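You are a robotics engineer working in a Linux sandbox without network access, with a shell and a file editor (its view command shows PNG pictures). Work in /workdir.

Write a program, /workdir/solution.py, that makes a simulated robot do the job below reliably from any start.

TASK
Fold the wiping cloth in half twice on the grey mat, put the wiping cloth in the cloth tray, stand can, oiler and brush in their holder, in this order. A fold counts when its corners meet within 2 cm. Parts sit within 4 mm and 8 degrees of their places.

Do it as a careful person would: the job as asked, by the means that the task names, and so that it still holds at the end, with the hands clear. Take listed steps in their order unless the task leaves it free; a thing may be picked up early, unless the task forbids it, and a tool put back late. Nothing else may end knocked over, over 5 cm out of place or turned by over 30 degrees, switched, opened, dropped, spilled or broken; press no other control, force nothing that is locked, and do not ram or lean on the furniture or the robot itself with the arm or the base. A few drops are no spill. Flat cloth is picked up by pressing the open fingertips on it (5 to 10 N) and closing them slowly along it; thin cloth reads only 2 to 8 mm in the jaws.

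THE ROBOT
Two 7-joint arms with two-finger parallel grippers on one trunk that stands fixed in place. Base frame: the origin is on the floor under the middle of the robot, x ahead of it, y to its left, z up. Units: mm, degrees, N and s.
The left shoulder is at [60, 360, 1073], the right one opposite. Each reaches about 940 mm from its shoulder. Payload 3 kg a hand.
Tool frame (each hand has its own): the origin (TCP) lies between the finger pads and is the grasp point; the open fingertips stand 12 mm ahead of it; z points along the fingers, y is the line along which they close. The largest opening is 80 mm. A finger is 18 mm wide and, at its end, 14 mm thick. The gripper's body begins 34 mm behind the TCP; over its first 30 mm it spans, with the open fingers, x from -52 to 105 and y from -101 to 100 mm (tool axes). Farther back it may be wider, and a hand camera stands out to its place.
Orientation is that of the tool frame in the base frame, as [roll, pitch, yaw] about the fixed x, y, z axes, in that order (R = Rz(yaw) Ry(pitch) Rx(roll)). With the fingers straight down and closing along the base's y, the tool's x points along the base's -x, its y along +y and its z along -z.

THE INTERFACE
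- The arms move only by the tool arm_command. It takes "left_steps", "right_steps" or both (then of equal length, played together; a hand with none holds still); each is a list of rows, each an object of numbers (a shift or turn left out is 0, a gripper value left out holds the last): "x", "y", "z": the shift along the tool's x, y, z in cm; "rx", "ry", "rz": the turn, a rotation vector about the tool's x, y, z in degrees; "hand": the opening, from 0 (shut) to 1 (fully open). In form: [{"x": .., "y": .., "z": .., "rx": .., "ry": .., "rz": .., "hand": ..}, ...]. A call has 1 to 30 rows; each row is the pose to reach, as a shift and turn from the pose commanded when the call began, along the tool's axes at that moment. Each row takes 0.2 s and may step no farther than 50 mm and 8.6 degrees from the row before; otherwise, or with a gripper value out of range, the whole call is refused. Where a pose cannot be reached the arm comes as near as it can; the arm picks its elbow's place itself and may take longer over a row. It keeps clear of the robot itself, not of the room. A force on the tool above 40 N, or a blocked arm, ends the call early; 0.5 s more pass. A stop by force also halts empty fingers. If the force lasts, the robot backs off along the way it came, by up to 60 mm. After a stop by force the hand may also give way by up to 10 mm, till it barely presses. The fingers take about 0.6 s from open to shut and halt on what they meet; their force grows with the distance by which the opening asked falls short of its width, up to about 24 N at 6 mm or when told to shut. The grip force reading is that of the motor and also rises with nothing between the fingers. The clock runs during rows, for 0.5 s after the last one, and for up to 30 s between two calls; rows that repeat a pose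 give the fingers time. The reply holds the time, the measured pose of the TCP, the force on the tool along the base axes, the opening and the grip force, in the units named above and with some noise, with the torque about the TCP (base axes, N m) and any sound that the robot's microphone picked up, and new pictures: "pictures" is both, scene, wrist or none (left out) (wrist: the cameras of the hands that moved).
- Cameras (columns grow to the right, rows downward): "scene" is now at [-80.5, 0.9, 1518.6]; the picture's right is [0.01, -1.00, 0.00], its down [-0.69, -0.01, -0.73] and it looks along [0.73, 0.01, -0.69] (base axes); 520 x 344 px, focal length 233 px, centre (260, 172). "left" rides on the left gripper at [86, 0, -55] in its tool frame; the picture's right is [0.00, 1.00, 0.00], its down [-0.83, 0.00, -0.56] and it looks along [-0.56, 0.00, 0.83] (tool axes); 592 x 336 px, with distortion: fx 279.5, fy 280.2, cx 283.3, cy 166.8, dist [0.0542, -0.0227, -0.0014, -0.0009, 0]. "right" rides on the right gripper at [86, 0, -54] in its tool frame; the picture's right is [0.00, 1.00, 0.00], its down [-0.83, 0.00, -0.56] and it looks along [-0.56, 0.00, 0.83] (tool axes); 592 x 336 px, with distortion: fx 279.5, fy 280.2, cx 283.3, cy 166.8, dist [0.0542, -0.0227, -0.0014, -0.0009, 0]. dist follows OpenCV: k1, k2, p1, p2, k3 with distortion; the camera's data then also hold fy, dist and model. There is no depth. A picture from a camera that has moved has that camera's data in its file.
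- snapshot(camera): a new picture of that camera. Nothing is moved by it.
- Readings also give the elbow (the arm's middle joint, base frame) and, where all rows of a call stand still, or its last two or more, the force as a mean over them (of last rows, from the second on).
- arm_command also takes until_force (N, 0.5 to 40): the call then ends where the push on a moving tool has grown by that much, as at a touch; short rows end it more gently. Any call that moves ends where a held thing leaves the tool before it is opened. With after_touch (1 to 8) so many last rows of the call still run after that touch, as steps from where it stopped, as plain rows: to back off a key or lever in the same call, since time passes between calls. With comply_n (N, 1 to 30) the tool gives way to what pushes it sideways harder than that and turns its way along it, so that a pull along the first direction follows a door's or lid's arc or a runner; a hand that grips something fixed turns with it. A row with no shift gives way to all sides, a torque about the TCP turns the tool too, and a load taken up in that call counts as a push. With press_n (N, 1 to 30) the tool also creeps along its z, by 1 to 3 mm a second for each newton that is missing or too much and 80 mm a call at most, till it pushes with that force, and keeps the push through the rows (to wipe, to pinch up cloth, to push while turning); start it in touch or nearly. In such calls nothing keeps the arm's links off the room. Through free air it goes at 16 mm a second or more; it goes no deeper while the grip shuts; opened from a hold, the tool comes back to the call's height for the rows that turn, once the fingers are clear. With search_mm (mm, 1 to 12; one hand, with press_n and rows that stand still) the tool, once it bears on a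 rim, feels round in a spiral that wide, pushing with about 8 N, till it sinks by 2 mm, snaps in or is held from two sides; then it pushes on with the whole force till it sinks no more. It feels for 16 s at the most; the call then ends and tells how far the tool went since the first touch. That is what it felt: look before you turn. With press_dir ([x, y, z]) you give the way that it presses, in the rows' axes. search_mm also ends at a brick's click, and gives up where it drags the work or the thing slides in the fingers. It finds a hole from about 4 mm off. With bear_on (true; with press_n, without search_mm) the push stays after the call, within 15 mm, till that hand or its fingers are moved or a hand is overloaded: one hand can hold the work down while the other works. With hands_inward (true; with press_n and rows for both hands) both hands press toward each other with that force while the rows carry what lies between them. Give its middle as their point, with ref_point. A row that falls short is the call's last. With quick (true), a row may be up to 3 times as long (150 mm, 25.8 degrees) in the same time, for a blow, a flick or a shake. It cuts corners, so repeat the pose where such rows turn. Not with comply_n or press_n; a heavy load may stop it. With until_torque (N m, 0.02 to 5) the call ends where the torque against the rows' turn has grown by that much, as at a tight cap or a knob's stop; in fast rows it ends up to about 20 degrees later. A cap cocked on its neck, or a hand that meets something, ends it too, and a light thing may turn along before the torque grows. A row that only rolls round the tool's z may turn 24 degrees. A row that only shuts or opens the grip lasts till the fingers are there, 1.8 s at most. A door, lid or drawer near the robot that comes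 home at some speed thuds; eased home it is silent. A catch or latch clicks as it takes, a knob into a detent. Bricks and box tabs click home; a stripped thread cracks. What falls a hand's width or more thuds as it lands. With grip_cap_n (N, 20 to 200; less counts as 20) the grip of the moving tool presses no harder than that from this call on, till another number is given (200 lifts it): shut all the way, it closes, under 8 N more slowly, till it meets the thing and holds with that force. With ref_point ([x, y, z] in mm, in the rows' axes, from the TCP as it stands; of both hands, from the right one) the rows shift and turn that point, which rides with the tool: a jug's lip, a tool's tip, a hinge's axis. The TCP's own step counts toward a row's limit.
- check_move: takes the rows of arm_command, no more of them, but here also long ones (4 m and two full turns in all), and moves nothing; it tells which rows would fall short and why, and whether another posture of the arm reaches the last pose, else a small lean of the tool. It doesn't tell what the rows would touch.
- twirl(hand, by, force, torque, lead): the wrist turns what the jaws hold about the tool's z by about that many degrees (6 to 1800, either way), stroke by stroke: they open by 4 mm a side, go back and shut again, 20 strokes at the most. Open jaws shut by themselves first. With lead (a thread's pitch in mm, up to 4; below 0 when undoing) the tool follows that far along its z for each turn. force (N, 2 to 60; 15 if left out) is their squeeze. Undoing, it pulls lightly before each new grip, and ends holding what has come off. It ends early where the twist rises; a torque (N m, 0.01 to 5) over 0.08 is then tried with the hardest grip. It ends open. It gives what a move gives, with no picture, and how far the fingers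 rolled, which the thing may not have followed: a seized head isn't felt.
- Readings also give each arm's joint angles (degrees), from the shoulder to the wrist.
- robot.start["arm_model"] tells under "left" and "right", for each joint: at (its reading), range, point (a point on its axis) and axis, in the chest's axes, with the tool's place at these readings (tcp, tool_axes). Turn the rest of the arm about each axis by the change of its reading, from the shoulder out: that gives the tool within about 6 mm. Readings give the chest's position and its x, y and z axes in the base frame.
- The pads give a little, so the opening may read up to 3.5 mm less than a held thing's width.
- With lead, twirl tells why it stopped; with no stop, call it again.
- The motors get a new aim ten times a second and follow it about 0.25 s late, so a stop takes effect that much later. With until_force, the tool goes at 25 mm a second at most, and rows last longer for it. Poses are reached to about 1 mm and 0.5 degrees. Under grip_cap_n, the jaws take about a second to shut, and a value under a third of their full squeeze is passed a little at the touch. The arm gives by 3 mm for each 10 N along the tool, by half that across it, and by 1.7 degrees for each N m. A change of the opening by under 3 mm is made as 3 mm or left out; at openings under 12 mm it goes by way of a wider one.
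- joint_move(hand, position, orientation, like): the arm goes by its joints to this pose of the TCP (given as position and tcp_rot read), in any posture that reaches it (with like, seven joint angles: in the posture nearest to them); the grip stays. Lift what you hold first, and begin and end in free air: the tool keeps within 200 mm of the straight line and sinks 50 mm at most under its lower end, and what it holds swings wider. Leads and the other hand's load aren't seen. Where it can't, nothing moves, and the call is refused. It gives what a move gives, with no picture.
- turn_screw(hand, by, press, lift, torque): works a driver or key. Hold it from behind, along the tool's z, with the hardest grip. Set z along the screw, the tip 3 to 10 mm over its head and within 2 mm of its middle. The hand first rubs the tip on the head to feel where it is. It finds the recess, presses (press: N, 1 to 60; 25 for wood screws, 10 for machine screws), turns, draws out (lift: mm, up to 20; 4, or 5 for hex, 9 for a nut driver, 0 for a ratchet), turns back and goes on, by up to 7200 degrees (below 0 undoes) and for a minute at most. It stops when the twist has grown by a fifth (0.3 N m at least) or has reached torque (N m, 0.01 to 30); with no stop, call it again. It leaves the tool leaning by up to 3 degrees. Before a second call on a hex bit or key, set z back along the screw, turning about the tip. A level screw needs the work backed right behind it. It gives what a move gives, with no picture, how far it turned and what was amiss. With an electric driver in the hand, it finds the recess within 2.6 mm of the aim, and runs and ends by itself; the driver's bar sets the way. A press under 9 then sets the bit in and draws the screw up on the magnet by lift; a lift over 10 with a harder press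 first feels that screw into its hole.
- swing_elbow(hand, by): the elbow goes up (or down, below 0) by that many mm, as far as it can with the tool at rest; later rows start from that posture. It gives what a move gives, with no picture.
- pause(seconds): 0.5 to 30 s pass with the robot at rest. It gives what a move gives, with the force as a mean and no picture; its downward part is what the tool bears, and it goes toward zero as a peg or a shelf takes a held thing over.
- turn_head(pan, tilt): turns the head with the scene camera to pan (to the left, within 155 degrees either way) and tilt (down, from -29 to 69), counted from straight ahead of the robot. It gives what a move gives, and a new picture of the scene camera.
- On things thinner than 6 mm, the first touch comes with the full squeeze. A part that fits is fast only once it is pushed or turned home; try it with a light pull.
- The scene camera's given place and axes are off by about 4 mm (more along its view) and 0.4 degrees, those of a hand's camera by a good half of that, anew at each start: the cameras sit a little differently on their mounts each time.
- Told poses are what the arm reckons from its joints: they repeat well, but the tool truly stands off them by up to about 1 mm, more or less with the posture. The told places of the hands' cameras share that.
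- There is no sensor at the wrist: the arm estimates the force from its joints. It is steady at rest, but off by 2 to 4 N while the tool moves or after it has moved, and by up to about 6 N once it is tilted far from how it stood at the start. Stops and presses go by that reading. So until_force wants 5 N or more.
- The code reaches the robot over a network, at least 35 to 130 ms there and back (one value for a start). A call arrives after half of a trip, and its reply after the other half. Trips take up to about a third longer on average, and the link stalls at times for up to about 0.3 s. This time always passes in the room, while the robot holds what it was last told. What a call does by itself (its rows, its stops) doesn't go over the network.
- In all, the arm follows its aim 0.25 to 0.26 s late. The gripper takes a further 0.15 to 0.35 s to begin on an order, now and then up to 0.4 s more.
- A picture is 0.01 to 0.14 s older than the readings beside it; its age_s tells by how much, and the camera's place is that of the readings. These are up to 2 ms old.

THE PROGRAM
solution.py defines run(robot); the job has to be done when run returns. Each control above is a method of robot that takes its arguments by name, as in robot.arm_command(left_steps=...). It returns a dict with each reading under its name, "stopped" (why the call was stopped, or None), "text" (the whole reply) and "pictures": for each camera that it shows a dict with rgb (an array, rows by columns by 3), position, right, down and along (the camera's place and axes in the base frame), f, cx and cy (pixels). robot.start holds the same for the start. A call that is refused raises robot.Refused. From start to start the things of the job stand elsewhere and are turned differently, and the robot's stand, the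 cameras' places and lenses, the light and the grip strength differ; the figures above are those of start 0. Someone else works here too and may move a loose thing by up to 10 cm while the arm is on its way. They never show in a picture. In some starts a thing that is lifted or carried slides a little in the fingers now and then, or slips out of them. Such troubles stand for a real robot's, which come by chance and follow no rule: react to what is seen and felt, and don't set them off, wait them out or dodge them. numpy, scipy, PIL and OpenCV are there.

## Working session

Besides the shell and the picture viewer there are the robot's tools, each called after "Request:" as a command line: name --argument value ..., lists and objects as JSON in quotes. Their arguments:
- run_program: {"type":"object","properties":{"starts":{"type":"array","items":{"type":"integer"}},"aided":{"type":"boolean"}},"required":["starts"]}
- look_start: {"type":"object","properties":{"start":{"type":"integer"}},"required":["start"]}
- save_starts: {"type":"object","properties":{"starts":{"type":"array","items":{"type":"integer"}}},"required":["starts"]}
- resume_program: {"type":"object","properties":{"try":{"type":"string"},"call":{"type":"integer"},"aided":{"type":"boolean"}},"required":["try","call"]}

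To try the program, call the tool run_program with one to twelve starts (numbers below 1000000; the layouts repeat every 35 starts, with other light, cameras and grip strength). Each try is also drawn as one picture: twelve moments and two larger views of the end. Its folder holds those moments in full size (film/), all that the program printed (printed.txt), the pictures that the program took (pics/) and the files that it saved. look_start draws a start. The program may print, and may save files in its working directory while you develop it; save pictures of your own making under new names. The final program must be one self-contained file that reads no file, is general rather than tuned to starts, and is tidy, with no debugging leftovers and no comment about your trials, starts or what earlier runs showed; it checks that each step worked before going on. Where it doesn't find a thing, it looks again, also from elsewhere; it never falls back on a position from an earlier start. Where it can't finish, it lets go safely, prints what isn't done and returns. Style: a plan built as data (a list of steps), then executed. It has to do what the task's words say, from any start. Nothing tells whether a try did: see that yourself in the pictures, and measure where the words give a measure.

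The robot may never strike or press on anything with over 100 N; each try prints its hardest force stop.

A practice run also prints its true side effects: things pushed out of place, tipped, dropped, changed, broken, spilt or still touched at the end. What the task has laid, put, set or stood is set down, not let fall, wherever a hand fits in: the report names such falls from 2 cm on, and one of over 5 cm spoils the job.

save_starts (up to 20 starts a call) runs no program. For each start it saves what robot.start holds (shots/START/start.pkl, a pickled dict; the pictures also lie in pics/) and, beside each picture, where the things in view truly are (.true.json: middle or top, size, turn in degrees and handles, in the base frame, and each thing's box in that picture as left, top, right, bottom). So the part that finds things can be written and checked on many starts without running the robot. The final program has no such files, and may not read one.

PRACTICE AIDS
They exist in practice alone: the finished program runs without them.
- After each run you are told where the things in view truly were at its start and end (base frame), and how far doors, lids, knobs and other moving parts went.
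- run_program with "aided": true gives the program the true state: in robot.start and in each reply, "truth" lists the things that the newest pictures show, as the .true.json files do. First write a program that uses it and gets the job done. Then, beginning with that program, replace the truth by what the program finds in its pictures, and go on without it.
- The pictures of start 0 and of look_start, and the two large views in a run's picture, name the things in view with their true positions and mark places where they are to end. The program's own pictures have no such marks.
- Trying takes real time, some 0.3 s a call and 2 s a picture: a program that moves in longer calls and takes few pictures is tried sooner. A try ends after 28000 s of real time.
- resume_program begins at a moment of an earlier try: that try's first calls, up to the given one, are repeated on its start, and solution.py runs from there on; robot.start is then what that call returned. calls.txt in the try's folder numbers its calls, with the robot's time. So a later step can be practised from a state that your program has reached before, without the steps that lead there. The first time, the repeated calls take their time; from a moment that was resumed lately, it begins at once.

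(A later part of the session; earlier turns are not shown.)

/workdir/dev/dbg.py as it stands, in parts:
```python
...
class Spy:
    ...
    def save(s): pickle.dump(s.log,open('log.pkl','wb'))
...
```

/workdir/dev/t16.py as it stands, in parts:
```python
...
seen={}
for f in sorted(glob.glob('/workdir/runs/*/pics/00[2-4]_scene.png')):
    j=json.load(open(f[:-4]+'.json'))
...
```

Request:
run_program --starts '[100,101,102,103,104,105,106,107,108,109,110,111]'

```text
start 100: the program ran to its end; ended at 477 s after 203 calls; force stops 0; side effects: none; picture: runs/059_start100/film.png
truly, at the start (base frame, mm): wiping cloth middle [765.0, 195.0, 742.0], its own corners [[604.0, 327.0, 741.0], [633.0, 33.0, 741.0], [926.0, 79.0, 741.0], [899.0, 343.0, 741.0]], 95% lying open; grey mat top [760.0, 200.0, 740.0], turned -90.0 degrees; cloth tray top [818.0, -135.0, 744.0], turned -90.0 degrees; cleaner can middle [606.0, -334.0, 802.0], turned -94.0 degrees; oiler middle [723.0, -290.0, 792.0], turned -74.0 degrees; dusting brush middle [771.0, -314.0, 799.0], turned -108.0 degrees; cloth tray middle [818.0, -135.0, 755.0], turned -90.0 degrees
truly, at the end (base frame, mm): wiping cloth middle [817.0, -134.0, 748.0], its own corners [[745.0, -199.0, 747.0], [741.0, -204.0, 749.0], [742.0, -201.0, 750.0], [748.0, -199.0, 745.0]], 26% lying open; grey mat top [760.0, 200.0, 740.0], turned -90.0 degrees; cloth tray top [818.0, -135.0, 744.0], turned -90.0 degrees; cleaner can middle [641.0, -83.0, 808.0], turned -94.0 degrees; oiler middle [641.0, -142.0, 798.0], turned -29.0 degrees; dusting brush middle [642.0, -192.0, 805.0], turned -93.0 degrees
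The cloth is folded and in its tray; can, oiler and brush stand in the holder.

start 101: the program ran to its end; ended at 459 s after 203 calls; force stops 0; side effects: none; picture: runs/059_start101/film.png
truly, at the start (base frame, mm): wiping cloth middle [765.0, 195.0, 742.0], its own corners [[604.0, 327.0, 741.0], [633.0, 33.0, 741.0], [926.0, 79.0, 741.0], [899.0, 343.0, 741.0]], 95% lying open; grey mat top [760.0, 200.0, 740.0], turned -90.0 degrees; cloth tray top [818.0, -135.0, 744.0], turned -90.0 degrees; cleaner can middle [614.0, -290.0, 802.0], turned -122.0 degrees; oiler middle [680.0, -290.0, 792.0], turned -108.0 degrees; dusting brush middle [733.0, -349.0, 799.0], turned -118.0 degrees; cloth tray middle [818.0, -135.0, 755.0], turned -90.0 degrees
truly, at the end (base frame, mm): wiping cloth middle [821.0, -137.0, 748.0], its own corners [[745.0, -204.0, 747.0], [745.0, -206.0, 749.0], [748.0, -206.0, 750.0], [750.0, -202.0, 745.0]], 26% lying open; grey mat top [760.0, 200.0, 740.0], turned -90.0 degrees; cloth tray top [818.0, -135.0, 744.0], turned -90.0 degrees; cleaner can middle [641.0, -84.0, 808.0], turned -122.0 degrees; oiler middle [641.0, -143.0, 798.0], turned -63.0 degrees; dusting brush middle [642.0, -193.0, 805.0], turned -102.0 degrees
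The cloth is folded and in its tray; can, oiler and brush stand in the holder.

start 102: the program ran to its end; ended at 471 s after 203 calls; force stops 0; side effects: none; picture: runs/059_start102/film.png
truly, at the start (base frame, mm): wiping cloth middle [765.0, 195.0, 742.0], its own corners [[604.0, 327.0, 741.0], [633.0, 33.0, 741.0], [926.0, 79.0, 741.0], [899.0, 343.0, 741.0]], 95% lying open; grey mat top [760.0, 200.0, 740.0], turned -90.0 degrees; cloth tray top [818.0, -135.0, 744.0], turned -90.0 degrees; cleaner can middle [616.0, -349.0, 802.0], turned -105.0 degrees; oiler middle [614.0, -278.0, 792.0], turned -86.0 degrees; dusting brush middle [744.0, -324.0, 799.0], turned -63.0 degrees; cloth tray middle [818.0, -135.0, 755.0], turned -90.0 degrees
truly, at the end (base frame, mm): wiping cloth middle [817.0, -133.0, 748.0], its own corners [[740.0, -196.0, 747.0], [739.0, -201.0, 749.0], [742.0, -199.0, 750.0], [748.0, -197.0, 745.0]], 26% lying open; grey mat top [760.0, 200.0, 740.0], turned -90.0 degrees; cloth tray top [818.0, -135.0, 744.0], turned -90.0 degrees; cleaner can middle [642.0, -84.0, 808.0], turned -105.0 degrees; oiler middle [641.0, -144.0, 798.0], turned -57.0 degrees; dusting brush middle [642.0, -193.0, 805.0], turned -48.0 degrees
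The cloth is folded and in its tray; can, oiler and brush stand in the holder.

start 103: the program ran to its end; ended at 492 s after 210 calls; force stops 0; side effects: none; picture: runs/059_start103/film.png
truly, at the start (base frame, mm): wiping cloth middle [765.0, 195.0, 742.0], its own corners [[604.0, 327.0, 741.0], [633.0, 33.0, 741.0], [926.0, 79.0, 741.0], [899.0, 343.0, 741.0]], 95% lying open; grey mat top [760.0, 200.0, 740.0], turned -90.0 degrees; cloth tray top [818.0, -135.0, 744.0], turned -90.0 degrees; cleaner can middle [635.0, -315.0, 802.0], turned -101.0 degrees; oiler middle [714.0, -278.0, 792.0], turned -103.0 degrees; dusting brush middle [781.0, -290.0, 799.0], turned -50.0 degrees; cloth tray middle [818.0, -135.0, 755.0], turned -90.0 degrees
truly, at the end (base frame, mm): wiping cloth middle [818.0, -133.0, 748.0], its own corners [[740.0, -196.0, 747.0], [737.0, -197.0, 749.0], [740.0, -195.0, 750.0], [748.0, -198.0, 745.0]], 26% lying open; grey mat top [760.0, 200.0, 740.0], turned -90.0 degrees; cloth tray top [818.0, -135.0, 744.0], turned -90.0 degrees; cleaner can middle [641.0, -84.0, 808.0], turned -101.0 degrees; oiler middle [641.0, -144.0, 798.0], turned -73.0 degrees; dusting brush middle [642.0, -192.0, 805.0], turned -35.0 degrees
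The cloth is folded and in its tray; can, oiler and brush stand in the holder.

start 104: the program ran to its end; ended at 468 s after 203 calls; force stops 0; side effects: none; picture: runs/059_start104/film.png
truly, at the start (base frame, mm): wiping cloth middle [765.0, 195.0, 742.0], its own corners [[604.0, 327.0, 741.0], [633.0, 33.0, 741.0], [926.0, 79.0, 741.0], [899.0, 343.0, 741.0]], 95% lying open; grey mat top [760.0, 200.0, 740.0], turned -90.0 degrees; cloth tray top [818.0, -135.0, 744.0], turned -90.0 degrees; cleaner can middle [625.0, -284.0, 802.0], turned -121.0 degrees; oiler middle [704.0, -354.0, 792.0], turned -87.0 degrees; dusting brush middle [836.0, -293.0, 799.0], turned -57.0 degrees
truly, at the end (base frame, mm): wiping cloth middle [817.0, -135.0, 748.0], its own corners [[748.0, -203.0, 747.0], [741.0, -207.0, 749.0], [742.0, -203.0, 750.0], [752.0, -202.0, 745.0]], 26% lying open; grey mat top [760.0, 200.0, 740.0], turned -90.0 degrees; cloth tray top [818.0, -135.0, 744.0], turned -90.0 degrees; cleaner can middle [641.0, -83.0, 808.0], turned -121.0 degrees; oiler middle [641.0, -144.0, 798.0], turned -57.0 degrees; dusting brush middle [641.0, -192.0, 805.0], turned -42.0 degrees
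The cloth is folded and in its tray; can, oiler and brush stand in the holder.

start 105: the program ran to its end; ended at 574 s after 242 calls; force stops 0; side effects: none; picture: runs/059_start105/film.png
truly, at the start (base frame, mm): wiping cloth middle [765.0, 195.0, 742.0], its own corners [[604.0, 327.0, 741.0], [633.0, 33.0, 741.0], [926.0, 79.0, 741.0], [899.0, 343.0, 741.0]], 95% lying open; grey mat top [760.0, 200.0, 740.0], turned -90.0 degrees; cloth tray top [818.0, -135.0, 744.0], turned -90.0 degrees; cleaner can middle [654.0, -308.0, 802.0], turned -65.0 degrees; oiler middle [858.0, -324.0, 792.0], turned -79.0 degrees; dusting brush middle [785.0, -331.0, 799.0], turned -78.0 degrees; cloth tray middle [818.0, -135.0, 755.0], turned -90.0 degrees
truly, at the end (base frame, mm): wiping cloth middle [821.0, -136.0, 748.0], its own corners [[753.0, -204.0, 747.0], [746.0, -208.0, 749.0], [747.0, -205.0, 750.0], [755.0, -202.0, 745.0]], 25% lying open; grey mat top [760.0, 200.0, 740.0], turned -90.0 degrees; cloth tray top [818.0, -135.0, 744.0], turned -90.0 degrees; cleaner can middle [641.0, -84.0, 808.0], turned -66.0 degrees; oiler middle [643.0, -143.0, 798.0], turned -15.0 degrees; dusting brush middle [642.0, -193.0, 805.0], turned -63.0 degrees
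The cloth is folded and in its tray; can, oiler and brush stand in the holder.

start 106: the program ran to its end; ended at 476 s after 203 calls; force stops 0; side effects: none; picture: runs/059_start106/film.png
truly, at the start (base frame, mm): wiping cloth middle [765.0, 195.0, 742.0], its own corners [[604.0, 327.0, 741.0], [633.0, 33.0, 741.0], [926.0, 79.0, 741.0], [899.0, 343.0, 741.0]], 95% lying open; grey mat top [760.0, 200.0, 740.0], turned -90.0 degrees; cloth tray top [818.0, -135.0, 744.0], turned -90.0 degrees; cleaner can middle [628.0, -323.0, 802.0], turned -94.0 degrees; oiler middle [731.0, -333.0, 792.0], turned -125.0 degrees; dusting brush middle [849.0, -315.0, 799.0], turned -89.0 degrees; cloth tray middle [818.0, -135.0, 755.0], turned -90.0 degrees
truly, at the end (base frame, mm): wiping cloth middle [820.0, -135.0, 748.0], its own corners [[747.0, -204.0, 747.0], [748.0, -207.0, 749.0], [750.0, -205.0, 750.0], [753.0, -203.0, 745.0]], 25% lying open; grey mat top [760.0, 200.0, 740.0], turned -90.0 degrees; cloth tray top [818.0, -135.0, 744.0], turned -90.0 degrees; cleaner can middle [641.0, -83.0, 808.0], turned -94.0 degrees; oiler middle [642.0, -144.0, 798.0], turned -94.0 degrees; dusting brush middle [643.0, -192.0, 805.0], turned -75.0 degrees
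The cloth is folded and in its tray; can, oiler and brush stand in the holder.

start 107: the program ran to its end; ended at 565 s after 242 calls; force stops 0; side effects: none; picture: runs/059_start107/film.png
truly, at the start (base frame, mm): wiping cloth middle [765.0, 195.0, 742.0], its own corners [[604.0, 327.0, 741.0], [633.0, 33.0, 741.0], [926.0, 79.0, 741.0], [899.0, 343.0, 741.0]], 95% lying open; grey mat top [760.0, 200.0, 740.0], turned -90.0 degrees; cloth tray top [818.0, -135.0, 744.0], turned -90.0 degrees; cleaner can middle [600.0, -264.0, 802.0], turned -120.0 degrees; oiler middle [651.0, -328.0, 792.0], turned -87.0 degrees; dusting brush middle [716.0, -311.0, 799.0], turned -97.0 degrees
truly, at the end (base frame, mm): wiping cloth middle [816.0, -135.0, 748.0], its own corners [[743.0, -200.0, 747.0], [739.0, -205.0, 748.0], [740.0, -202.0, 750.0], [747.0, -200.0, 745.0]], 26% lying open; grey mat top [760.0, 200.0, 740.0], turned -90.0 degrees; cloth tray top [818.0, -135.0, 744.0], turned -90.0 degrees; cleaner can middle [641.0, -83.0, 808.0], turned -129.0 degrees; oiler middle [642.0, -144.0, 798.0], turned -57.0 degrees; dusting brush middle [641.0, -193.0, 805.0], turned -83.0 degrees
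The cloth is folded and in its tray; can, oiler and brush stand in the holder.

start 108: the program ran to its end; ended at 517 s after 224 calls; force stops 0; side effects: none; picture: runs/059_start108/film.png
truly, at the start (base frame, mm): wiping cloth middle [765.0, 195.0, 742.0], its own corners [[604.0, 327.0, 741.0], [633.0, 33.0, 741.0], [926.0, 79.0, 741.0], [899.0, 343.0, 741.0]], 95% lying open; grey mat top [760.0, 200.0, 740.0], turned -90.0 degrees; cloth tray top [818.0, -135.0, 744.0], turned -90.0 degrees; cleaner can middle [596.0, -336.0, 802.0], turned -70.0 degrees; oiler middle [828.0, -326.0, 792.0], turned -91.0 degrees; dusting brush middle [704.0, -327.0, 799.0], turned -98.0 degrees; cloth tray middle [818.0, -135.0, 755.0], turned -90.0 degrees
truly, at the end (base frame, mm): wiping cloth middle [820.0, -135.0, 748.0], its own corners [[747.0, -204.0, 747.0], [747.0, -206.0, 749.0], [750.0, -205.0, 750.0], [752.0, -204.0, 745.0]], 26% lying open; grey mat top [760.0, 200.0, 740.0], turned -90.0 degrees; cloth tray top [818.0, -135.0, 744.0], turned -90.0 degrees; cleaner can middle [642.0, -83.0, 808.0], turned -70.0 degrees; oiler middle [641.0, -143.0, 798.0], turned 110.0 degrees; dusting brush middle [643.0, -192.0, 805.0], turned -83.0 degrees
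The cloth is folded and in its tray; can, oiler and brush stand in the holder.

start 109: the program ran to its end; ended at 469 s after 205 calls; force stops 0; side effects: none; picture: runs/059_start109/film.png
truly, at the start (base frame, mm): wiping cloth middle [765.0, 195.0, 742.0], its own corners [[604.0, 327.0, 741.0], [633.0, 33.0, 741.0], [926.0, 79.0, 741.0], [899.0, 343.0, 741.0]], 95% lying open; grey mat top [760.0, 200.0, 740.0], turned -90.0 degrees; cloth tray top [818.0, -135.0, 744.0], turned -90.0 degrees; cleaner can middle [586.0, -308.0, 802.0], turned -89.0 degrees; oiler middle [734.0, -287.0, 792.0], turned -116.0 degrees; dusting brush middle [706.0, -337.0, 799.0], turned -56.0 degrees
truly, at the end (base frame, mm): wiping cloth middle [819.0, -138.0, 748.0], its own corners [[749.0, -206.0, 747.0], [744.0, -210.0, 748.0], [745.0, -207.0, 750.0], [752.0, -205.0, 745.0]], 27% lying open; grey mat top [760.0, 200.0, 740.0], turned -90.0 degrees; cloth tray top [818.0, -135.0, 744.0], turned -90.0 degrees; cleaner can middle [641.0, -84.0, 808.0], turned -89.0 degrees; oiler middle [641.0, -144.0, 798.0], turned 19.0 degrees; dusting brush middle [642.0, -194.0, 805.0], turned -42.0 degrees
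The cloth is folded and in its tray; can, oiler and brush stand in the holder.

start 110: the program ran to its end; ended at 467 s after 204 calls; force stops 0; side effects: none; picture: runs/059_start110/film.png
truly, at the start (base frame, mm): wiping cloth middle [765.0, 195.0, 742.0], its own corners [[604.0, 327.0, 741.0], [633.0, 33.0, 741.0], [926.0, 79.0, 741.0], [899.0, 343.0, 741.0]], 95% lying open; grey mat top [760.0, 200.0, 740.0], turned -90.0 degrees; cloth tray top [818.0, -135.0, 744.0], turned -90.0 degrees; cleaner can middle [646.0, -328.0, 802.0], turned -85.0 degrees; oiler middle [732.0, -332.0, 792.0], turned -68.0 degrees; dusting brush middle [739.0, -285.0, 799.0], turned -76.0 degrees
truly, at the end (base frame, mm): wiping cloth middle [819.0, -135.0, 748.0], its own corners [[748.0, -203.0, 747.0], [743.0, -207.0, 749.0], [745.0, -204.0, 750.0], [752.0, -202.0, 745.0]], 26% lying open; grey mat top [760.0, 200.0, 740.0], turned -90.0 degrees; cloth tray top [818.0, -135.0, 744.0], turned -90.0 degrees; cleaner can middle [642.0, -84.0, 808.0], turned -85.0 degrees; oiler middle [641.0, -144.0, 798.0], turned -68.0 degrees; dusting brush middle [643.0, -193.0, 805.0], turned -61.0 degrees
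The cloth is folded and in its tray; can, oiler and brush stand in the holder.

start 111: the program ran to its end; ended at 468 s after 203 calls; force stops 0; side effects: none; picture: runs/059_start111/film.png
truly, at the start (base frame, mm): wiping cloth middle [765.0, 195.0, 742.0], its own corners [[604.0, 327.0, 741.0], [633.0, 33.0, 741.0], [926.0, 79.0, 741.0], [899.0, 343.0, 741.0]], 95% lying open; grey mat top [760.0, 200.0, 740.0], turned -90.0 degrees; cloth tray top [818.0, -135.0, 744.0], turned -90.0 degrees; cleaner can middle [593.0, -320.0, 802.0], turned -77.0 degrees; oiler middle [790.0, -349.0, 792.0], turned -107.0 degrees; dusting brush middle [780.0, -280.0, 799.0], turned -112.0 degrees
truly, at the end (base frame, mm): wiping cloth middle [820.0, -136.0, 748.0], its own corners [[754.0, -207.0, 747.0], [746.0, -210.0, 749.0], [747.0, -207.0, 750.0], [756.0, -204.0, 745.0]], 26% lying open; grey mat top [760.0, 200.0, 740.0], turned -90.0 degrees; cloth tray top [818.0, -135.0, 744.0], turned -90.0 degrees; cleaner can middle [641.0, -84.0, 808.0], turned -77.0 degrees; oiler middle [642.0, -143.0, 798.0], turned -93.0 degrees; dusting brush middle [642.0, -192.0, 805.0], turned -97.0 degrees
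The cloth is folded and in its tray; can, oiler and brush stand in the holder.
```

```bash
cd /workdir/runs; for s in 100 103 105 107 108; do echo == $s; wc -l < 059_start$s/calls.txt; grep -n -i "left the\|slip\|thud\|stopped" 059_start$s/calls.txt | grep -v "as much as" | cut -c1-200 | head; done; sed -n 108,175p 059_start105/calls.txt | cut -c1-200; ls 059_start105 059_start105/film
```

```text
== 100
203
== 103
210
== 105
242
== 107
242
== 108
224
108 274.6 s arm_command
109 279.4 s joint_move
110 282.8 s arm_command
111 282.9 s snapshot
112 286.7 s joint_move
113 288.0 s turn_head
114 291.6 s arm_command
115 291.8 s snapshot
116 295.2 s arm_command
117 295.3 s snapshot
118 298.5 s arm_command
119 298.6 s snapshot
120 314.2 s arm_command
121 314.3 s snapshot
122 316.5 s arm_command
123 317.7 s arm_command
124 317.8 s snapshot
125 318.7 s arm_command
126 321.4 s arm_command
127 325.7 s arm_command
128 325.8 s snapshot
129 329.8 s arm_command
130 331.0 s arm_command
131 331.2 s snapshot
132 332.6 s arm_command
133 334.4 s arm_command
134 337.1 s arm_command
135 339.1 s arm_command
136 340.7 s arm_command
137 342.9 s arm_command
138 343.0 s snapshot
139 345.8 s arm_command
140 345.9 s snapshot
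141 349.0 s joint_move
142 352.6 s arm_command
143 352.7 s snapshot
144 356.1 s arm_command
145 356.2 s snapshot
146 359.4 s arm_command
147 359.5 s snapshot
148 371.4 s arm_command
149 371.5 s snapshot
150 374.0 s arm_command
151 375.2 s arm_command
152 375.3 s snapshot
153 376.2 s arm_command
154 379.2 s arm_command
155 388.1 s arm_command
156 391.7 s arm_command
157 391.8 s snapshot
158 393.5 s arm_command
159 394.9 s arm_command
160 396.5 s arm_command
161 399.1 s arm_command
162 400.0 s joint_move
163 403.6 s arm_command
164 403.7 s snapshot
165 407.1 s arm_command
166 407.2 s snapshot
167 410.4 s arm_command
168 410.5 s snapshot
169 420.8 s joint_move
170 421.2 s check_move
171 426.5 s arm_command
172 429.5 s arm_command
173 431.7 s arm_command
174 437.9 s arm_command
175 439.5 s arm_command
059_start105:
calls.txt
film
film.png
pics
printed.txt
solution.py

059_start105/film:
00_0s.png
01_29s.png
02_60s.png
03_90s.png
04_115s.png
05_146s.png
06_199s.png
07_249s.png
08_288s.png
09_371s.png
10_476s.png
11_574s.png
```

View /workdir/runs/059_start105/film.png

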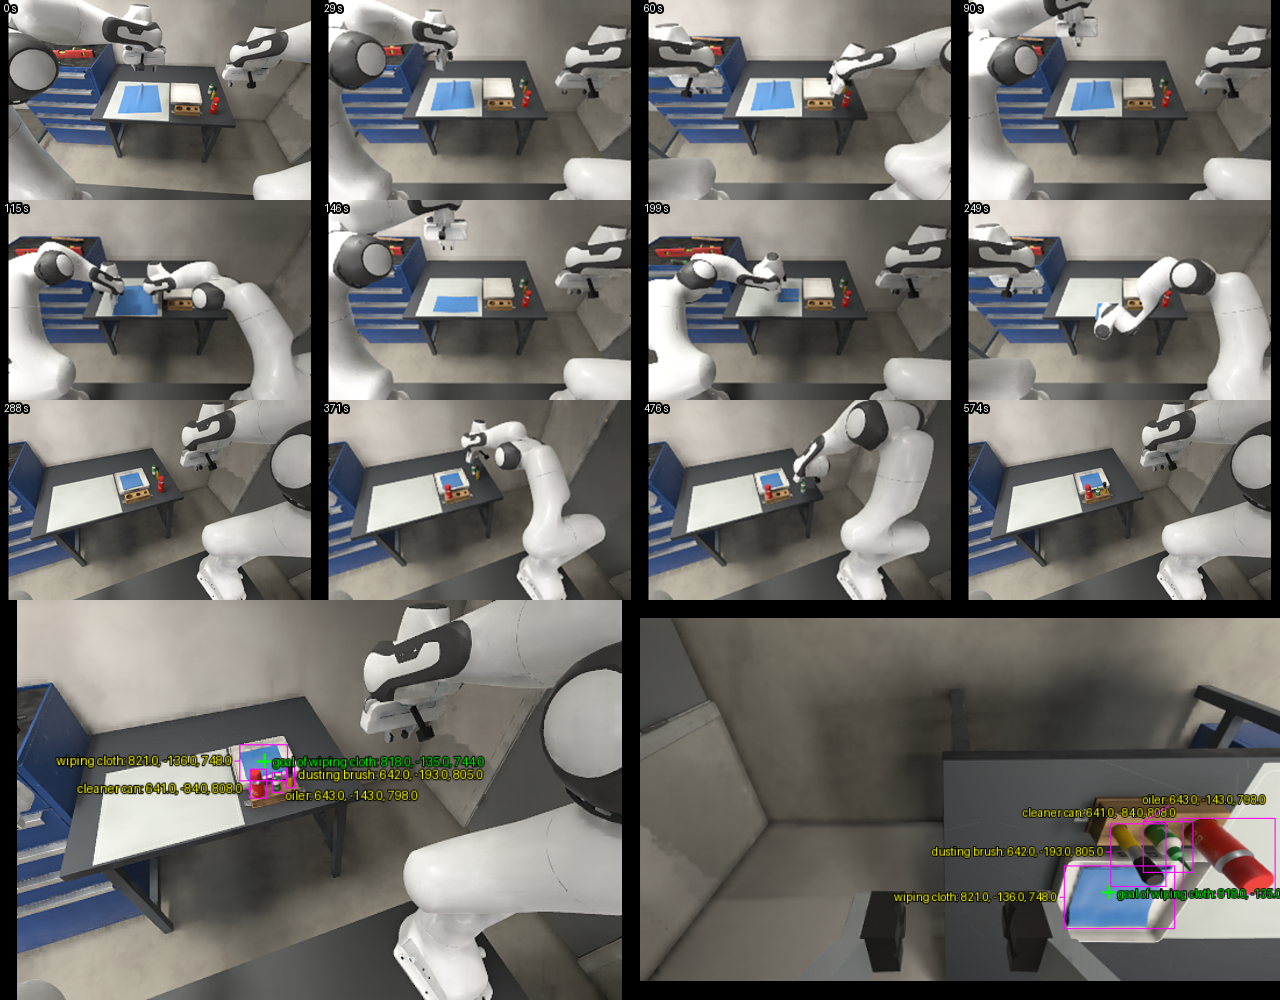

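```bash
cd /workdir/runs; for s in 100 103 105 107 108; do echo == $s; awk 'NR>=112{printf "%s%s ", (NR%10==0? NR":":""), substr($4,1,1)=="a"?"a":substr($4,1,2)}' 059_start$s/calls.txt; echo; ls 059_start$s/pics | grep png | tr '\n' ' ' | sed 's/_right.png//g; s/_left.png/L/g; s/_scene.png/S/g'; echo; done
```

```text
== 100
jo tu a sn a sn a sn 120:a sn a a sn a a a sn a 130:a sn a a a a a a sn a 140:sn jo a sn a sn a sn a sn 150:a a sn a a a sn a a sn 160:a a a a a a sn a sn jo 170:a sn a sn a sn a sn a a 180:sn a a a sn a a sn a a 190:a a a a sn a sn a sn a 200:sn a sn jo 
000L 000 000S 003S 005L 008L 010L 014L 017L 025 028 030 033 035 048L 057L 059L 061 080L 089L 093L 094 107L 109S 111 120L 124 130S 139 142S 144 146 148 151 154 158 162 169 171 175 177 179 182 185 189 192 200 202 205 208 210 212 215 220 223 230 232 234 237 239 
== 103
a a a a jo a sn jo 120:tu a sn a sn a sn a sn a 130:a sn a a a sn a a sn a 140:a a a a a sn a sn jo a 150:sn a sn a sn a sn a a sn 160:a a a sn a a sn a a a 170:a a a sn a sn jo a sn a 180:sn a sn a sn a a sn a a 190:a sn a a sn a a a a a 200:a sn a sn a sn a sn a sn 210:jo 
000L 000 000S 003S 005L 008L 010L 014L 017L 025 028 030 033 035 049L 058L 061L 062 081L 090L 098L 102L 103 116L 118S 120 129L 133 139S 148 151S 153 155 157 160 163 167 171 178 180 184 186 188 191 194 198 201 209 211 214 217 219 221 224 229 232 239 241 243 246 248 
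== 105
jo tu a sn a sn a sn 120:a sn a a sn a a a sn a 130:a sn a a a a a a sn a 140:sn jo a sn a sn a sn a sn 150:a a sn a a a a sn a a 160:a a jo a sn a sn a sn jo 170:ch a a a a a a a a a 180:jo a sn a sn a sn a sn a 190:a sn a a a sn a a sn a 200:a a a a a sn a sn jo a 210:sn a sn a sn a sn a a sn 220:a a a sn a a sn a a a 230:a a a sn a sn a sn a sn 240:a sn jo 
000L 000 000S 003S 005L 008L 010L 014L 017L 025 028 030 033 035 048L 057L 060L 061 081L 090L 093L 094 107L 109S 111 120L 124 130S 139 142S 144 146 148 151 154 158 162 169 171 175 177 179 182 185 191 198 200 202 218 220 222 225 228 232 235 243 245 248 250 252 255 258 262 265 273 275 277 279 281 
== 107
jo tu a sn a sn a sn 120:a sn a a sn a a a sn a 130:a a a a jo a sn a sn a 140:sn a sn a a sn a a a a 150:a a jo a sn a sn a sn a 160:sn a a sn a a a sn a a 170:sn a a a a a a sn a sn 180:jo a sn a sn a sn a sn a 190:a sn a a a sn a a sn a 200:a a a a a sn a sn jo a 210:sn a sn a sn a sn a a sn 220:a a a sn a a sn a a a 230:a a a sn a sn a sn a sn 240:a sn jo 
000L 000 000S 003S 005L 008L 010L 014L 017L 025 028 030 033 035 048L 057L 060L 061 080L 089L 093L 094 107L 109S 111 120L 124 130S 139 142S 144 146 148 151 154 158 167 169 171 174 177 187 189 191 194 197 201 204 212 214 217 219 221 224 227 231 234 242 244 247 249 251 254 257 261 264 272 274 276 278 280 
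== 108
jo tu a sn a sn a sn 120:a sn a a sn a a a sn a 130:a sn a a a a a a sn a 140:sn jo a sn a sn a sn a sn 150:a a sn a a a a a a a 160:a jo a sn a sn a sn a sn 170:a a sn a a a a sn a a 180:sn a a a a a a sn a sn 190:jo a sn a sn a sn a sn a 200:a sn a a a sn a a sn a 210:a a a a a sn a sn a sn 220:a sn a sn jo 
000L 000 000S 003S 005L 008L 010L 014L 017L 025 028 030 033 035 048L 057L 060L 061 080L 089L 093L 094 107L 109S 111 120L 124 130S 140 142S 144 146 148 151 154 158 162 169 171 175 177 179 182 185 197 199 201 204 207 212 215 223 225 228 231 233 235 238 242 246 253 255 257 259 261 
```

```bash
cd /workdir/runs; python - <<'EOF'
from PIL import Image, ImageDraw
import glob
sel=[(105,[185,191,198,200,220]),(107,[158,169,177,189,191]),(108,[185,197,199,212,215])]
W,H=384,218
im=Image.new('RGB',(W*5,H*4))
for r,(s,ns) in enumerate(sel):
    for c,n in enumerate(ns):
        t=Image.open(f'059_start{s}/pics/{n:03d}_right.png').resize((W,H)); ImageDraw.Draw(t).text((3,3),f'{s} {n}',fill='yellow'); im.paste(t,(c*W,r*H))
for c,n in enumerate(['081_left','090_left','098_left','102_left','116_left']):
    t=Image.open(f'059_start103/pics/{n}.png').resize((W,H)); ImageDraw.Draw(t).text((3,3),f'103 {n}',fill='yellow'); im.paste(t,(c*W,3*H))
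im.save('/tmp/v3.png')
EOF
```

```text
(no output)
```

View /tmp/v3.png

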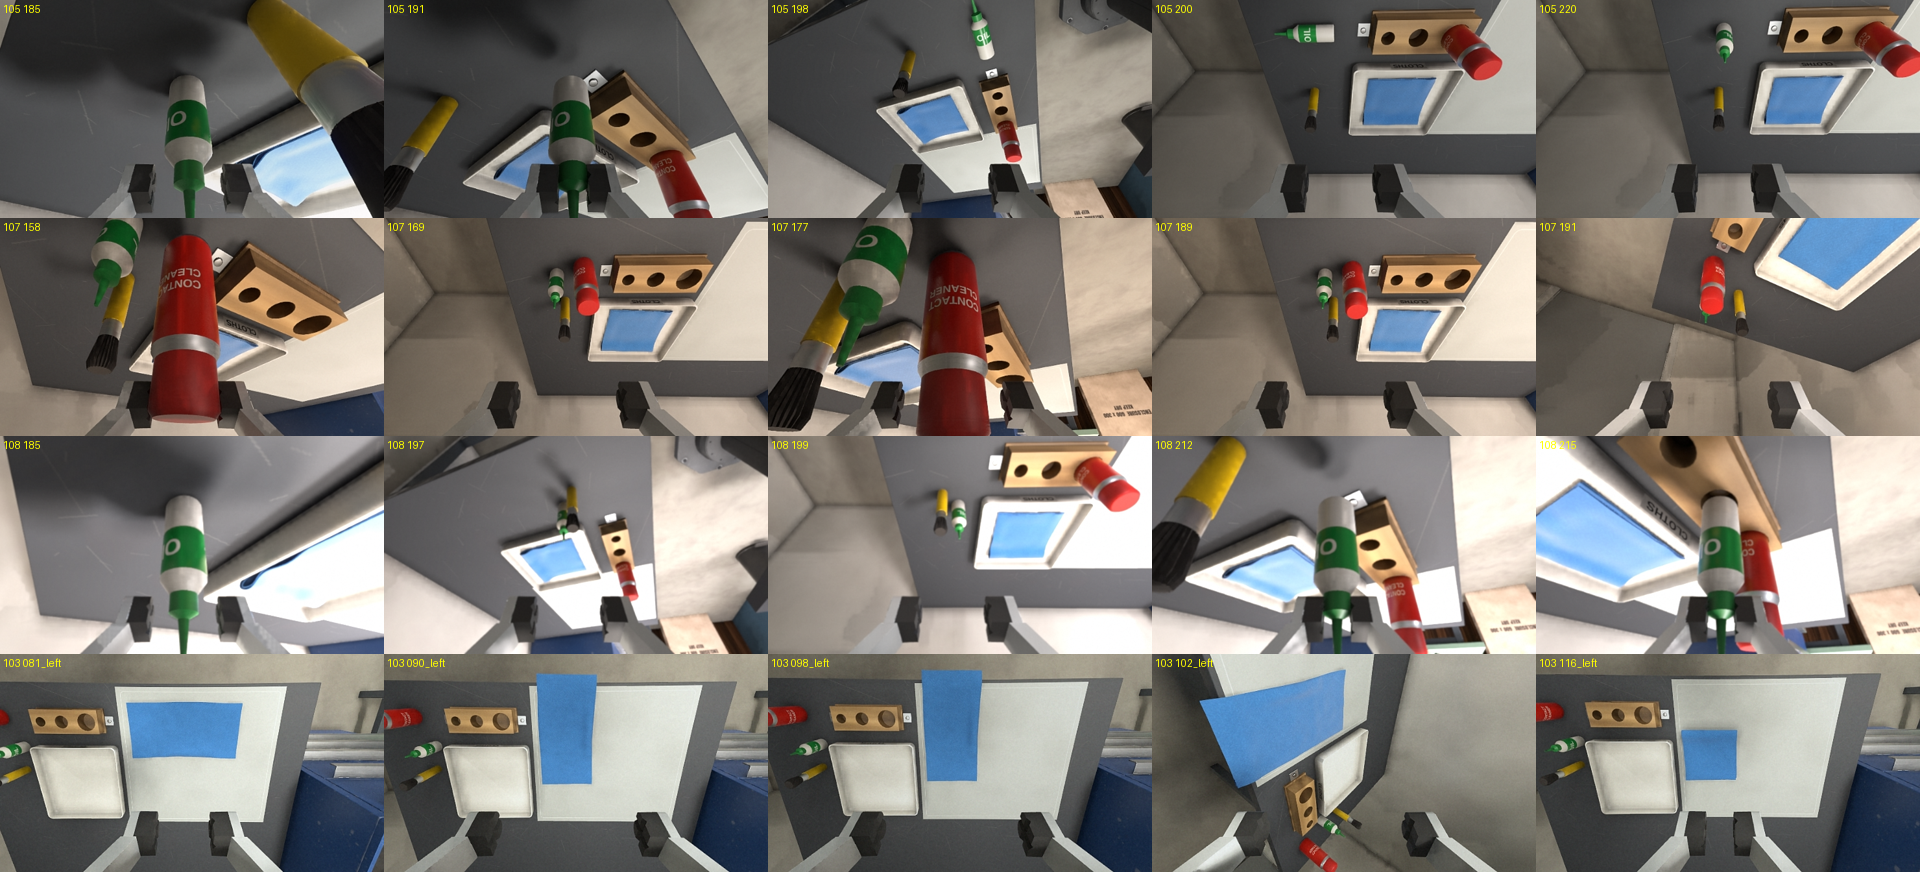

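Request:
run_program --starts '[112,113,114,115,116,117,118,119,120,121,122,123]'

```text
start 112: the program ran to its end; ended at 469 s after 203 calls; force stops 0; side effects: none; picture: runs/060_start112/film.png
truly, at the start (base frame, mm): wiping cloth middle [765.0, 195.0, 742.0], its own corners [[604.0, 327.0, 741.0], [633.0, 33.0, 741.0], [926.0, 79.0, 741.0], [899.0, 343.0, 741.0]], 95% lying open; grey mat top [760.0, 200.0, 740.0], turned -90.0 degrees; cloth tray top [818.0, -135.0, 744.0], turned -90.0 degrees; cleaner can middle [611.0, -287.0, 802.0], turned -114.0 degrees; oiler middle [692.0, -314.0, 792.0], turned -59.0 degrees; dusting brush middle [764.0, -346.0, 799.0], turned -54.0 degrees; cloth tray middle [818.0, -135.0, 755.0], turned -90.0 degrees
truly, at the end (base frame, mm): wiping cloth middle [819.0, -135.0, 748.0], its own corners [[743.0, -202.0, 747.0], [743.0, -203.0, 749.0], [745.0, -201.0, 750.0], [750.0, -202.0, 745.0]], 25% lying open; grey mat top [760.0, 200.0, 740.0], turned -90.0 degrees; cloth tray top [818.0, -135.0, 744.0], turned -90.0 degrees; cleaner can middle [643.0, -83.0, 808.0], turned -114.0 degrees; oiler middle [642.0, -144.0, 798.0], turned -29.0 degrees; dusting brush middle [643.0, -193.0, 805.0], turned -39.0 degrees
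The cloth is folded and in its tray; can, oiler and brush stand in the holder.

start 113: the program ran to its end; ended at 468 s after 203 calls; force stops 0; side effects: none; picture: runs/060_start113/film.png
truly, at the start (base frame, mm): wiping cloth middle [765.0, 195.0, 742.0], its own corners [[604.0, 327.0, 741.0], [633.0, 33.0, 741.0], [926.0, 79.0, 741.0], [899.0, 343.0, 741.0]], 95% lying open; grey mat top [760.0, 200.0, 740.0], turned -90.0 degrees; cloth tray top [818.0, -135.0, 744.0], turned -90.0 degrees; cleaner can middle [646.0, -303.0, 802.0], turned -76.0 degrees; oiler middle [798.0, -352.0, 792.0], turned -103.0 degrees; dusting brush middle [818.0, -302.0, 799.0], turned -71.0 degrees
truly, at the end (base frame, mm): wiping cloth middle [818.0, -133.0, 748.0], its own corners [[740.0, -196.0, 747.0], [739.0, -198.0, 749.0], [741.0, -196.0, 750.0], [748.0, -196.0, 745.0]], 26% lying open; grey mat top [760.0, 200.0, 740.0], turned -90.0 degrees; cloth tray top [818.0, -135.0, 744.0], turned -90.0 degrees; cleaner can middle [641.0, -84.0, 808.0], turned -76.0 degrees; oiler middle [642.0, -144.0, 798.0], turned -74.0 degrees; dusting brush middle [642.0, -193.0, 805.0], turned -56.0 degrees
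The cloth is folded and in its tray; can, oiler and brush stand in the holder.

start 114: the program ran to its end; ended at 479 s after 210 calls; force stops 0; side effects: none; picture: runs/060_start114/film.png
truly, at the start (base frame, mm): wiping cloth middle [765.0, 195.0, 742.0], its own corners [[604.0, 327.0, 741.0], [633.0, 33.0, 741.0], [926.0, 79.0, 741.0], [899.0, 343.0, 741.0]], 95% lying open; grey mat top [760.0, 200.0, 740.0], turned -90.0 degrees; cloth tray top [818.0, -135.0, 744.0], turned -90.0 degrees; cleaner can middle [641.0, -308.0, 802.0], turned -69.0 degrees; oiler middle [719.0, -327.0, 792.0], turned -75.0 degrees; dusting brush middle [799.0, -278.0, 799.0], turned -113.0 degrees
truly, at the end (base frame, mm): wiping cloth middle [817.0, -134.0, 748.0], its own corners [[741.0, -198.0, 747.0], [739.0, -200.0, 749.0], [741.0, -198.0, 750.0], [747.0, -198.0, 745.0]], 26% lying open; grey mat top [760.0, 200.0, 740.0], turned -90.0 degrees; cloth tray top [818.0, -135.0, 744.0], turned -90.0 degrees; cleaner can middle [641.0, -82.0, 808.0], turned -69.0 degrees; oiler middle [641.0, -143.0, 798.0], turned -45.0 degrees; dusting brush middle [642.0, -192.0, 805.0], turned -98.0 degrees
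The cloth is folded and in its tray; can, oiler and brush stand in the holder.

start 115: the program ran to its end; ended at 593 s after 256 calls; force stops 0; side effects: none; picture: runs/060_start115/film.png
truly, at the start (base frame, mm): wiping cloth middle [765.0, 195.0, 742.0], its own corners [[604.0, 327.0, 741.0], [633.0, 33.0, 741.0], [926.0, 79.0, 741.0], [899.0, 343.0, 741.0]], 95% lying open; grey mat top [760.0, 200.0, 740.0], turned -90.0 degrees; cloth tray top [818.0, -135.0, 744.0], turned -90.0 degrees; cleaner can middle [596.0, -272.0, 802.0], turned -82.0 degrees; oiler middle [614.0, -340.0, 792.0], turned -60.0 degrees; dusting brush middle [753.0, -283.0, 799.0], turned -121.0 degrees; cloth tray middle [818.0, -135.0, 755.0], turned -90.0 degrees
truly, at the end (base frame, mm): wiping cloth middle [817.0, -136.0, 748.0], its own corners [[744.0, -204.0, 747.0], [739.0, -204.0, 749.0], [740.0, -201.0, 750.0], [749.0, -204.0, 745.0]], 26% lying open; grey mat top [760.0, 200.0, 740.0], turned -90.0 degrees; cloth tray top [818.0, -135.0, 744.0], turned -90.0 degrees; cleaner can middle [641.0, -84.0, 808.0], turned -83.0 degrees; oiler middle [641.0, -143.0, 798.0], turned 1.0 degrees; dusting brush middle [642.0, -192.0, 805.0], turned -92.0 degrees
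The cloth is folded and in its tray; can, oiler and brush stand in the holder.

start 116: the program ran to its end; ended at 480 s after 210 calls; force stops 0; side effects: none; picture: runs/060_start116/film.png
truly, at the start (base frame, mm): wiping cloth middle [765.0, 195.0, 742.0], its own corners [[604.0, 327.0, 741.0], [633.0, 33.0, 741.0], [926.0, 79.0, 741.0], [899.0, 343.0, 741.0]], 95% lying open; grey mat top [760.0, 200.0, 740.0], turned -90.0 degrees; cloth tray top [818.0, -135.0, 744.0], turned -90.0 degrees; cleaner can middle [666.0, -322.0, 802.0], turned -116.0 degrees; oiler middle [604.0, -308.0, 792.0], turned -100.0 degrees; dusting brush middle [852.0, -298.0, 799.0], turned -61.0 degrees
truly, at the end (base frame, mm): wiping cloth middle [821.0, -134.0, 748.0], its own corners [[745.0, -201.0, 747.0], [745.0, -202.0, 749.0], [747.0, -201.0, 750.0], [751.0, -202.0, 745.0]], 26% lying open; grey mat top [760.0, 200.0, 740.0], turned -90.0 degrees; cloth tray top [818.0, -135.0, 744.0], turned -90.0 degrees; cleaner can middle [642.0, -83.0, 808.0], turned -116.0 degrees; oiler middle [642.0, -143.0, 798.0], turned -70.0 degrees; dusting brush middle [642.0, -192.0, 805.0], turned -45.0 degrees
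The cloth is folded and in its tray; can, oiler and brush stand in the holder.

start 117: the program ran to its end; ended at 497 s after 212 calls; force stops 0; side effects: none; picture: runs/060_start117/film.png
truly, at the start (base frame, mm): wiping cloth middle [765.0, 195.0, 742.0], its own corners [[604.0, 327.0, 741.0], [633.0, 33.0, 741.0], [926.0, 79.0, 741.0], [899.0, 343.0, 741.0]], 95% lying open; grey mat top [760.0, 200.0, 740.0], turned -90.0 degrees; cloth tray top [818.0, -135.0, 744.0], turned -90.0 degrees; cleaner can middle [626.0, -275.0, 802.0], turned -117.0 degrees; oiler middle [839.0, -296.0, 792.0], turned -81.0 degrees; dusting brush middle [744.0, -302.0, 799.0], turned -112.0 degrees; cloth tray middle [818.0, -135.0, 755.0], turned -90.0 degrees
truly, at the end (base frame, mm): wiping cloth middle [817.0, -135.0, 748.0], its own corners [[740.0, -199.0, 747.0], [740.0, -204.0, 749.0], [742.0, -202.0, 750.0], [748.0, -199.0, 745.0]], 26% lying open; grey mat top [760.0, 200.0, 740.0], turned -90.0 degrees; cloth tray top [818.0, -135.0, 744.0], turned -90.0 degrees; cleaner can middle [641.0, -84.0, 808.0], turned -117.0 degrees; oiler middle [642.0, -144.0, 798.0], turned -65.0 degrees; dusting brush middle [641.0, -192.0, 805.0], turned -96.0 degrees
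The cloth is folded and in its tray; can, oiler and brush stand in the holder.

start 118: the program ran to its end; ended at 522 s after 224 calls; force stops 0; side effects: none; picture: runs/060_start118/film.png
truly, at the start (base frame, mm): wiping cloth middle [765.0, 195.0, 742.0], its own corners [[604.0, 327.0, 741.0], [633.0, 33.0, 741.0], [926.0, 79.0, 741.0], [899.0, 343.0, 741.0]], 95% lying open; grey mat top [760.0, 200.0, 740.0], turned -90.0 degrees; cloth tray top [818.0, -135.0, 744.0], turned -90.0 degrees; cleaner can middle [667.0, -315.0, 802.0], turned -75.0 degrees; oiler middle [729.0, -295.0, 792.0], turned -84.0 degrees; dusting brush middle [820.0, -296.0, 799.0], turned -110.0 degrees
truly, at the end (base frame, mm): wiping cloth middle [818.0, -132.0, 748.0], its own corners [[742.0, -197.0, 747.0], [740.0, -200.0, 749.0], [742.0, -198.0, 750.0], [748.0, -197.0, 745.0]], 26% lying open; grey mat top [760.0, 200.0, 740.0], turned -90.0 degrees; cloth tray top [818.0, -135.0, 744.0], turned -90.0 degrees; cleaner can middle [641.0, -84.0, 808.0], turned -75.0 degrees; oiler middle [641.0, -144.0, 798.0], turned -54.0 degrees; dusting brush middle [643.0, -193.0, 805.0], turned -74.0 degrees
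The cloth is folded and in its tray; can, oiler and brush stand in the holder.

start 119: the program ran to its end; ended at 489 s after 210 calls; force stops 0; side effects: none; picture: runs/060_start119/film.png
truly, at the start (base frame, mm): wiping cloth middle [765.0, 195.0, 742.0], its own corners [[604.0, 327.0, 741.0], [633.0, 33.0, 741.0], [926.0, 79.0, 741.0], [899.0, 343.0, 741.0]], 95% lying open; grey mat top [760.0, 200.0, 740.0], turned -90.0 degrees; cloth tray top [818.0, -135.0, 744.0], turned -90.0 degrees; cleaner can middle [647.0, -322.0, 802.0], turned -111.0 degrees; oiler middle [720.0, -322.0, 792.0], turned -84.0 degrees; dusting brush middle [839.0, -337.0, 799.0], turned -66.0 degrees
truly, at the end (base frame, mm): wiping cloth middle [818.0, -133.0, 748.0], its own corners [[739.0, -197.0, 747.0], [738.0, -197.0, 749.0], [741.0, -195.0, 750.0], [749.0, -199.0, 745.0]], 26% lying open; grey mat top [760.0, 200.0, 740.0], turned -90.0 degrees; cloth tray top [818.0, -135.0, 744.0], turned -90.0 degrees; cleaner can middle [641.0, -83.0, 808.0], turned -111.0 degrees; oiler middle [641.0, -144.0, 798.0], turned -53.0 degrees; dusting brush middle [642.0, -192.0, 805.0], turned -51.0 degrees
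The cloth is folded and in its tray; can, oiler and brush stand in the holder.

start 120: the program ran to its end; ended at 465 s after 203 calls; force stops 0; side effects: none; picture: runs/060_start120/film.png
truly, at the start (base frame, mm): wiping cloth middle [765.0, 195.0, 742.0], its own corners [[604.0, 327.0, 741.0], [633.0, 33.0, 741.0], [926.0, 79.0, 741.0], [899.0, 343.0, 741.0]], 95% lying open; grey mat top [760.0, 200.0, 740.0], turned -90.0 degrees; cloth tray top [818.0, -135.0, 744.0], turned -90.0 degrees; cleaner can middle [666.0, -292.0, 802.0], turned -66.0 degrees; oiler middle [717.0, -353.0, 792.0], turned -80.0 degrees; dusting brush middle [766.0, -354.0, 799.0], turned -57.0 degrees; cloth tray middle [818.0, -135.0, 755.0], turned -90.0 degrees
truly, at the end (base frame, mm): wiping cloth middle [817.0, -133.0, 748.0], its own corners [[741.0, -198.0, 747.0], [738.0, -199.0, 749.0], [740.0, -196.0, 750.0], [747.0, -198.0, 745.0]], 26% lying open; grey mat top [760.0, 200.0, 740.0], turned -90.0 degrees; cloth tray top [818.0, -135.0, 744.0], turned -90.0 degrees; cleaner can middle [641.0, -83.0, 808.0], turned -67.0 degrees; oiler middle [641.0, -144.0, 798.0], turned -50.0 degrees; dusting brush middle [642.0, -192.0, 805.0], turned -42.0 degrees
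The cloth is folded and in its tray; can, oiler and brush stand in the holder.

start 121: the program ran to its end; ended at 468 s after 203 calls; force stops 0; side effects: none; picture: runs/060_start121/film.png
truly, at the start (base frame, mm): wiping cloth middle [765.0, 195.0, 742.0], its own corners [[604.0, 327.0, 741.0], [633.0, 33.0, 741.0], [926.0, 79.0, 741.0], [899.0, 343.0, 741.0]], 95% lying open; grey mat top [760.0, 200.0, 740.0], turned -90.0 degrees; cloth tray top [818.0, -135.0, 744.0], turned -90.0 degrees; cleaner can middle [598.0, -321.0, 802.0], turned -83.0 degrees; oiler middle [674.0, -321.0, 792.0], turned -127.0 degrees; dusting brush middle [830.0, -333.0, 799.0], turned -92.0 degrees
truly, at the end (base frame, mm): wiping cloth middle [817.0, -134.0, 748.0], its own corners [[740.0, -199.0, 747.0], [738.0, -198.0, 749.0], [740.0, -196.0, 750.0], [747.0, -199.0, 745.0]], 26% lying open; grey mat top [760.0, 200.0, 740.0], turned -90.0 degrees; cloth tray top [818.0, -135.0, 744.0], turned -90.0 degrees; cleaner can middle [641.0, -83.0, 808.0], turned -84.0 degrees; oiler middle [642.0, -143.0, 798.0], turned -96.0 degrees; dusting brush middle [641.0, -192.0, 805.0], turned -77.0 degrees
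The cloth is folded and in its tray; can, oiler and brush stand in the holder.

start 122: the program ran to its end; ended at 487 s after 210 calls; force stops 0; side effects: none; picture: runs/060_start122/film.png
truly, at the start (base frame, mm): wiping cloth middle [765.0, 195.0, 742.0], its own corners [[604.0, 327.0, 741.0], [633.0, 33.0, 741.0], [926.0, 79.0, 741.0], [899.0, 343.0, 741.0]], 95% lying open; grey mat top [760.0, 200.0, 740.0], turned -90.0 degrees; cloth tray top [818.0, -135.0, 744.0], turned -90.0 degrees; cleaner can middle [631.0, -284.0, 802.0], turned -88.0 degrees; oiler middle [721.0, -332.0, 792.0], turned -67.0 degrees; dusting brush middle [805.0, -322.0, 799.0], turned -83.0 degrees
truly, at the end (base frame, mm): wiping cloth middle [822.0, -139.0, 748.0], its own corners [[748.0, -209.0, 747.0], [748.0, -208.0, 749.0], [751.0, -206.0, 751.0], [755.0, -209.0, 745.0]], 27% lying open; grey mat top [760.0, 200.0, 740.0], turned -90.0 degrees; cloth tray top [818.0, -135.0, 744.0], turned -90.0 degrees; cleaner can middle [641.0, -83.0, 808.0], turned -87.0 degrees; oiler middle [641.0, -144.0, 798.0], turned -37.0 degrees; dusting brush middle [643.0, -193.0, 805.0], turned -68.0 degrees
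The cloth is folded and in its tray; can, oiler and brush stand in the holder.

start 123: the program ran to its end; ended at 1088 s after 443 calls; force stops 0; side effects: none; picture: runs/060_start123/film.png
truly, at the start (base frame, mm): wiping cloth middle [765.0, 195.0, 742.0], its own corners [[604.0, 327.0, 741.0], [633.0, 33.0, 741.0], [926.0, 79.0, 741.0], [899.0, 343.0, 741.0]], 95% lying open; grey mat top [760.0, 200.0, 740.0], turned -90.0 degrees; cloth tray top [818.0, -135.0, 744.0], turned -90.0 degrees; cleaner can middle [618.0, -330.0, 802.0], turned -64.0 degrees; oiler middle [836.0, -343.0, 792.0], turned -87.0 degrees; dusting brush middle [713.0, -321.0, 799.0], turned -115.0 degrees
truly, at the end (base frame, mm): wiping cloth middle [819.0, -132.0, 748.0], its own corners [[747.0, -199.0, 747.0], [742.0, -202.0, 749.0], [744.0, -200.0, 750.0], [750.0, -198.0, 745.0]], 26% lying open; grey mat top [760.0, 200.0, 740.0], turned -90.0 degrees; cloth tray top [818.0, -135.0, 744.0], turned -90.0 degrees; cleaner can middle [641.0, -82.0, 808.0], turned -68.0 degrees; oiler middle [641.0, -144.0, 798.0], turned 135.0 degrees; dusting brush middle [642.0, -192.0, 805.0], turned -100.0 degrees
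The cloth is folded and in its tray; can, oiler and brush stand in the holder.
```

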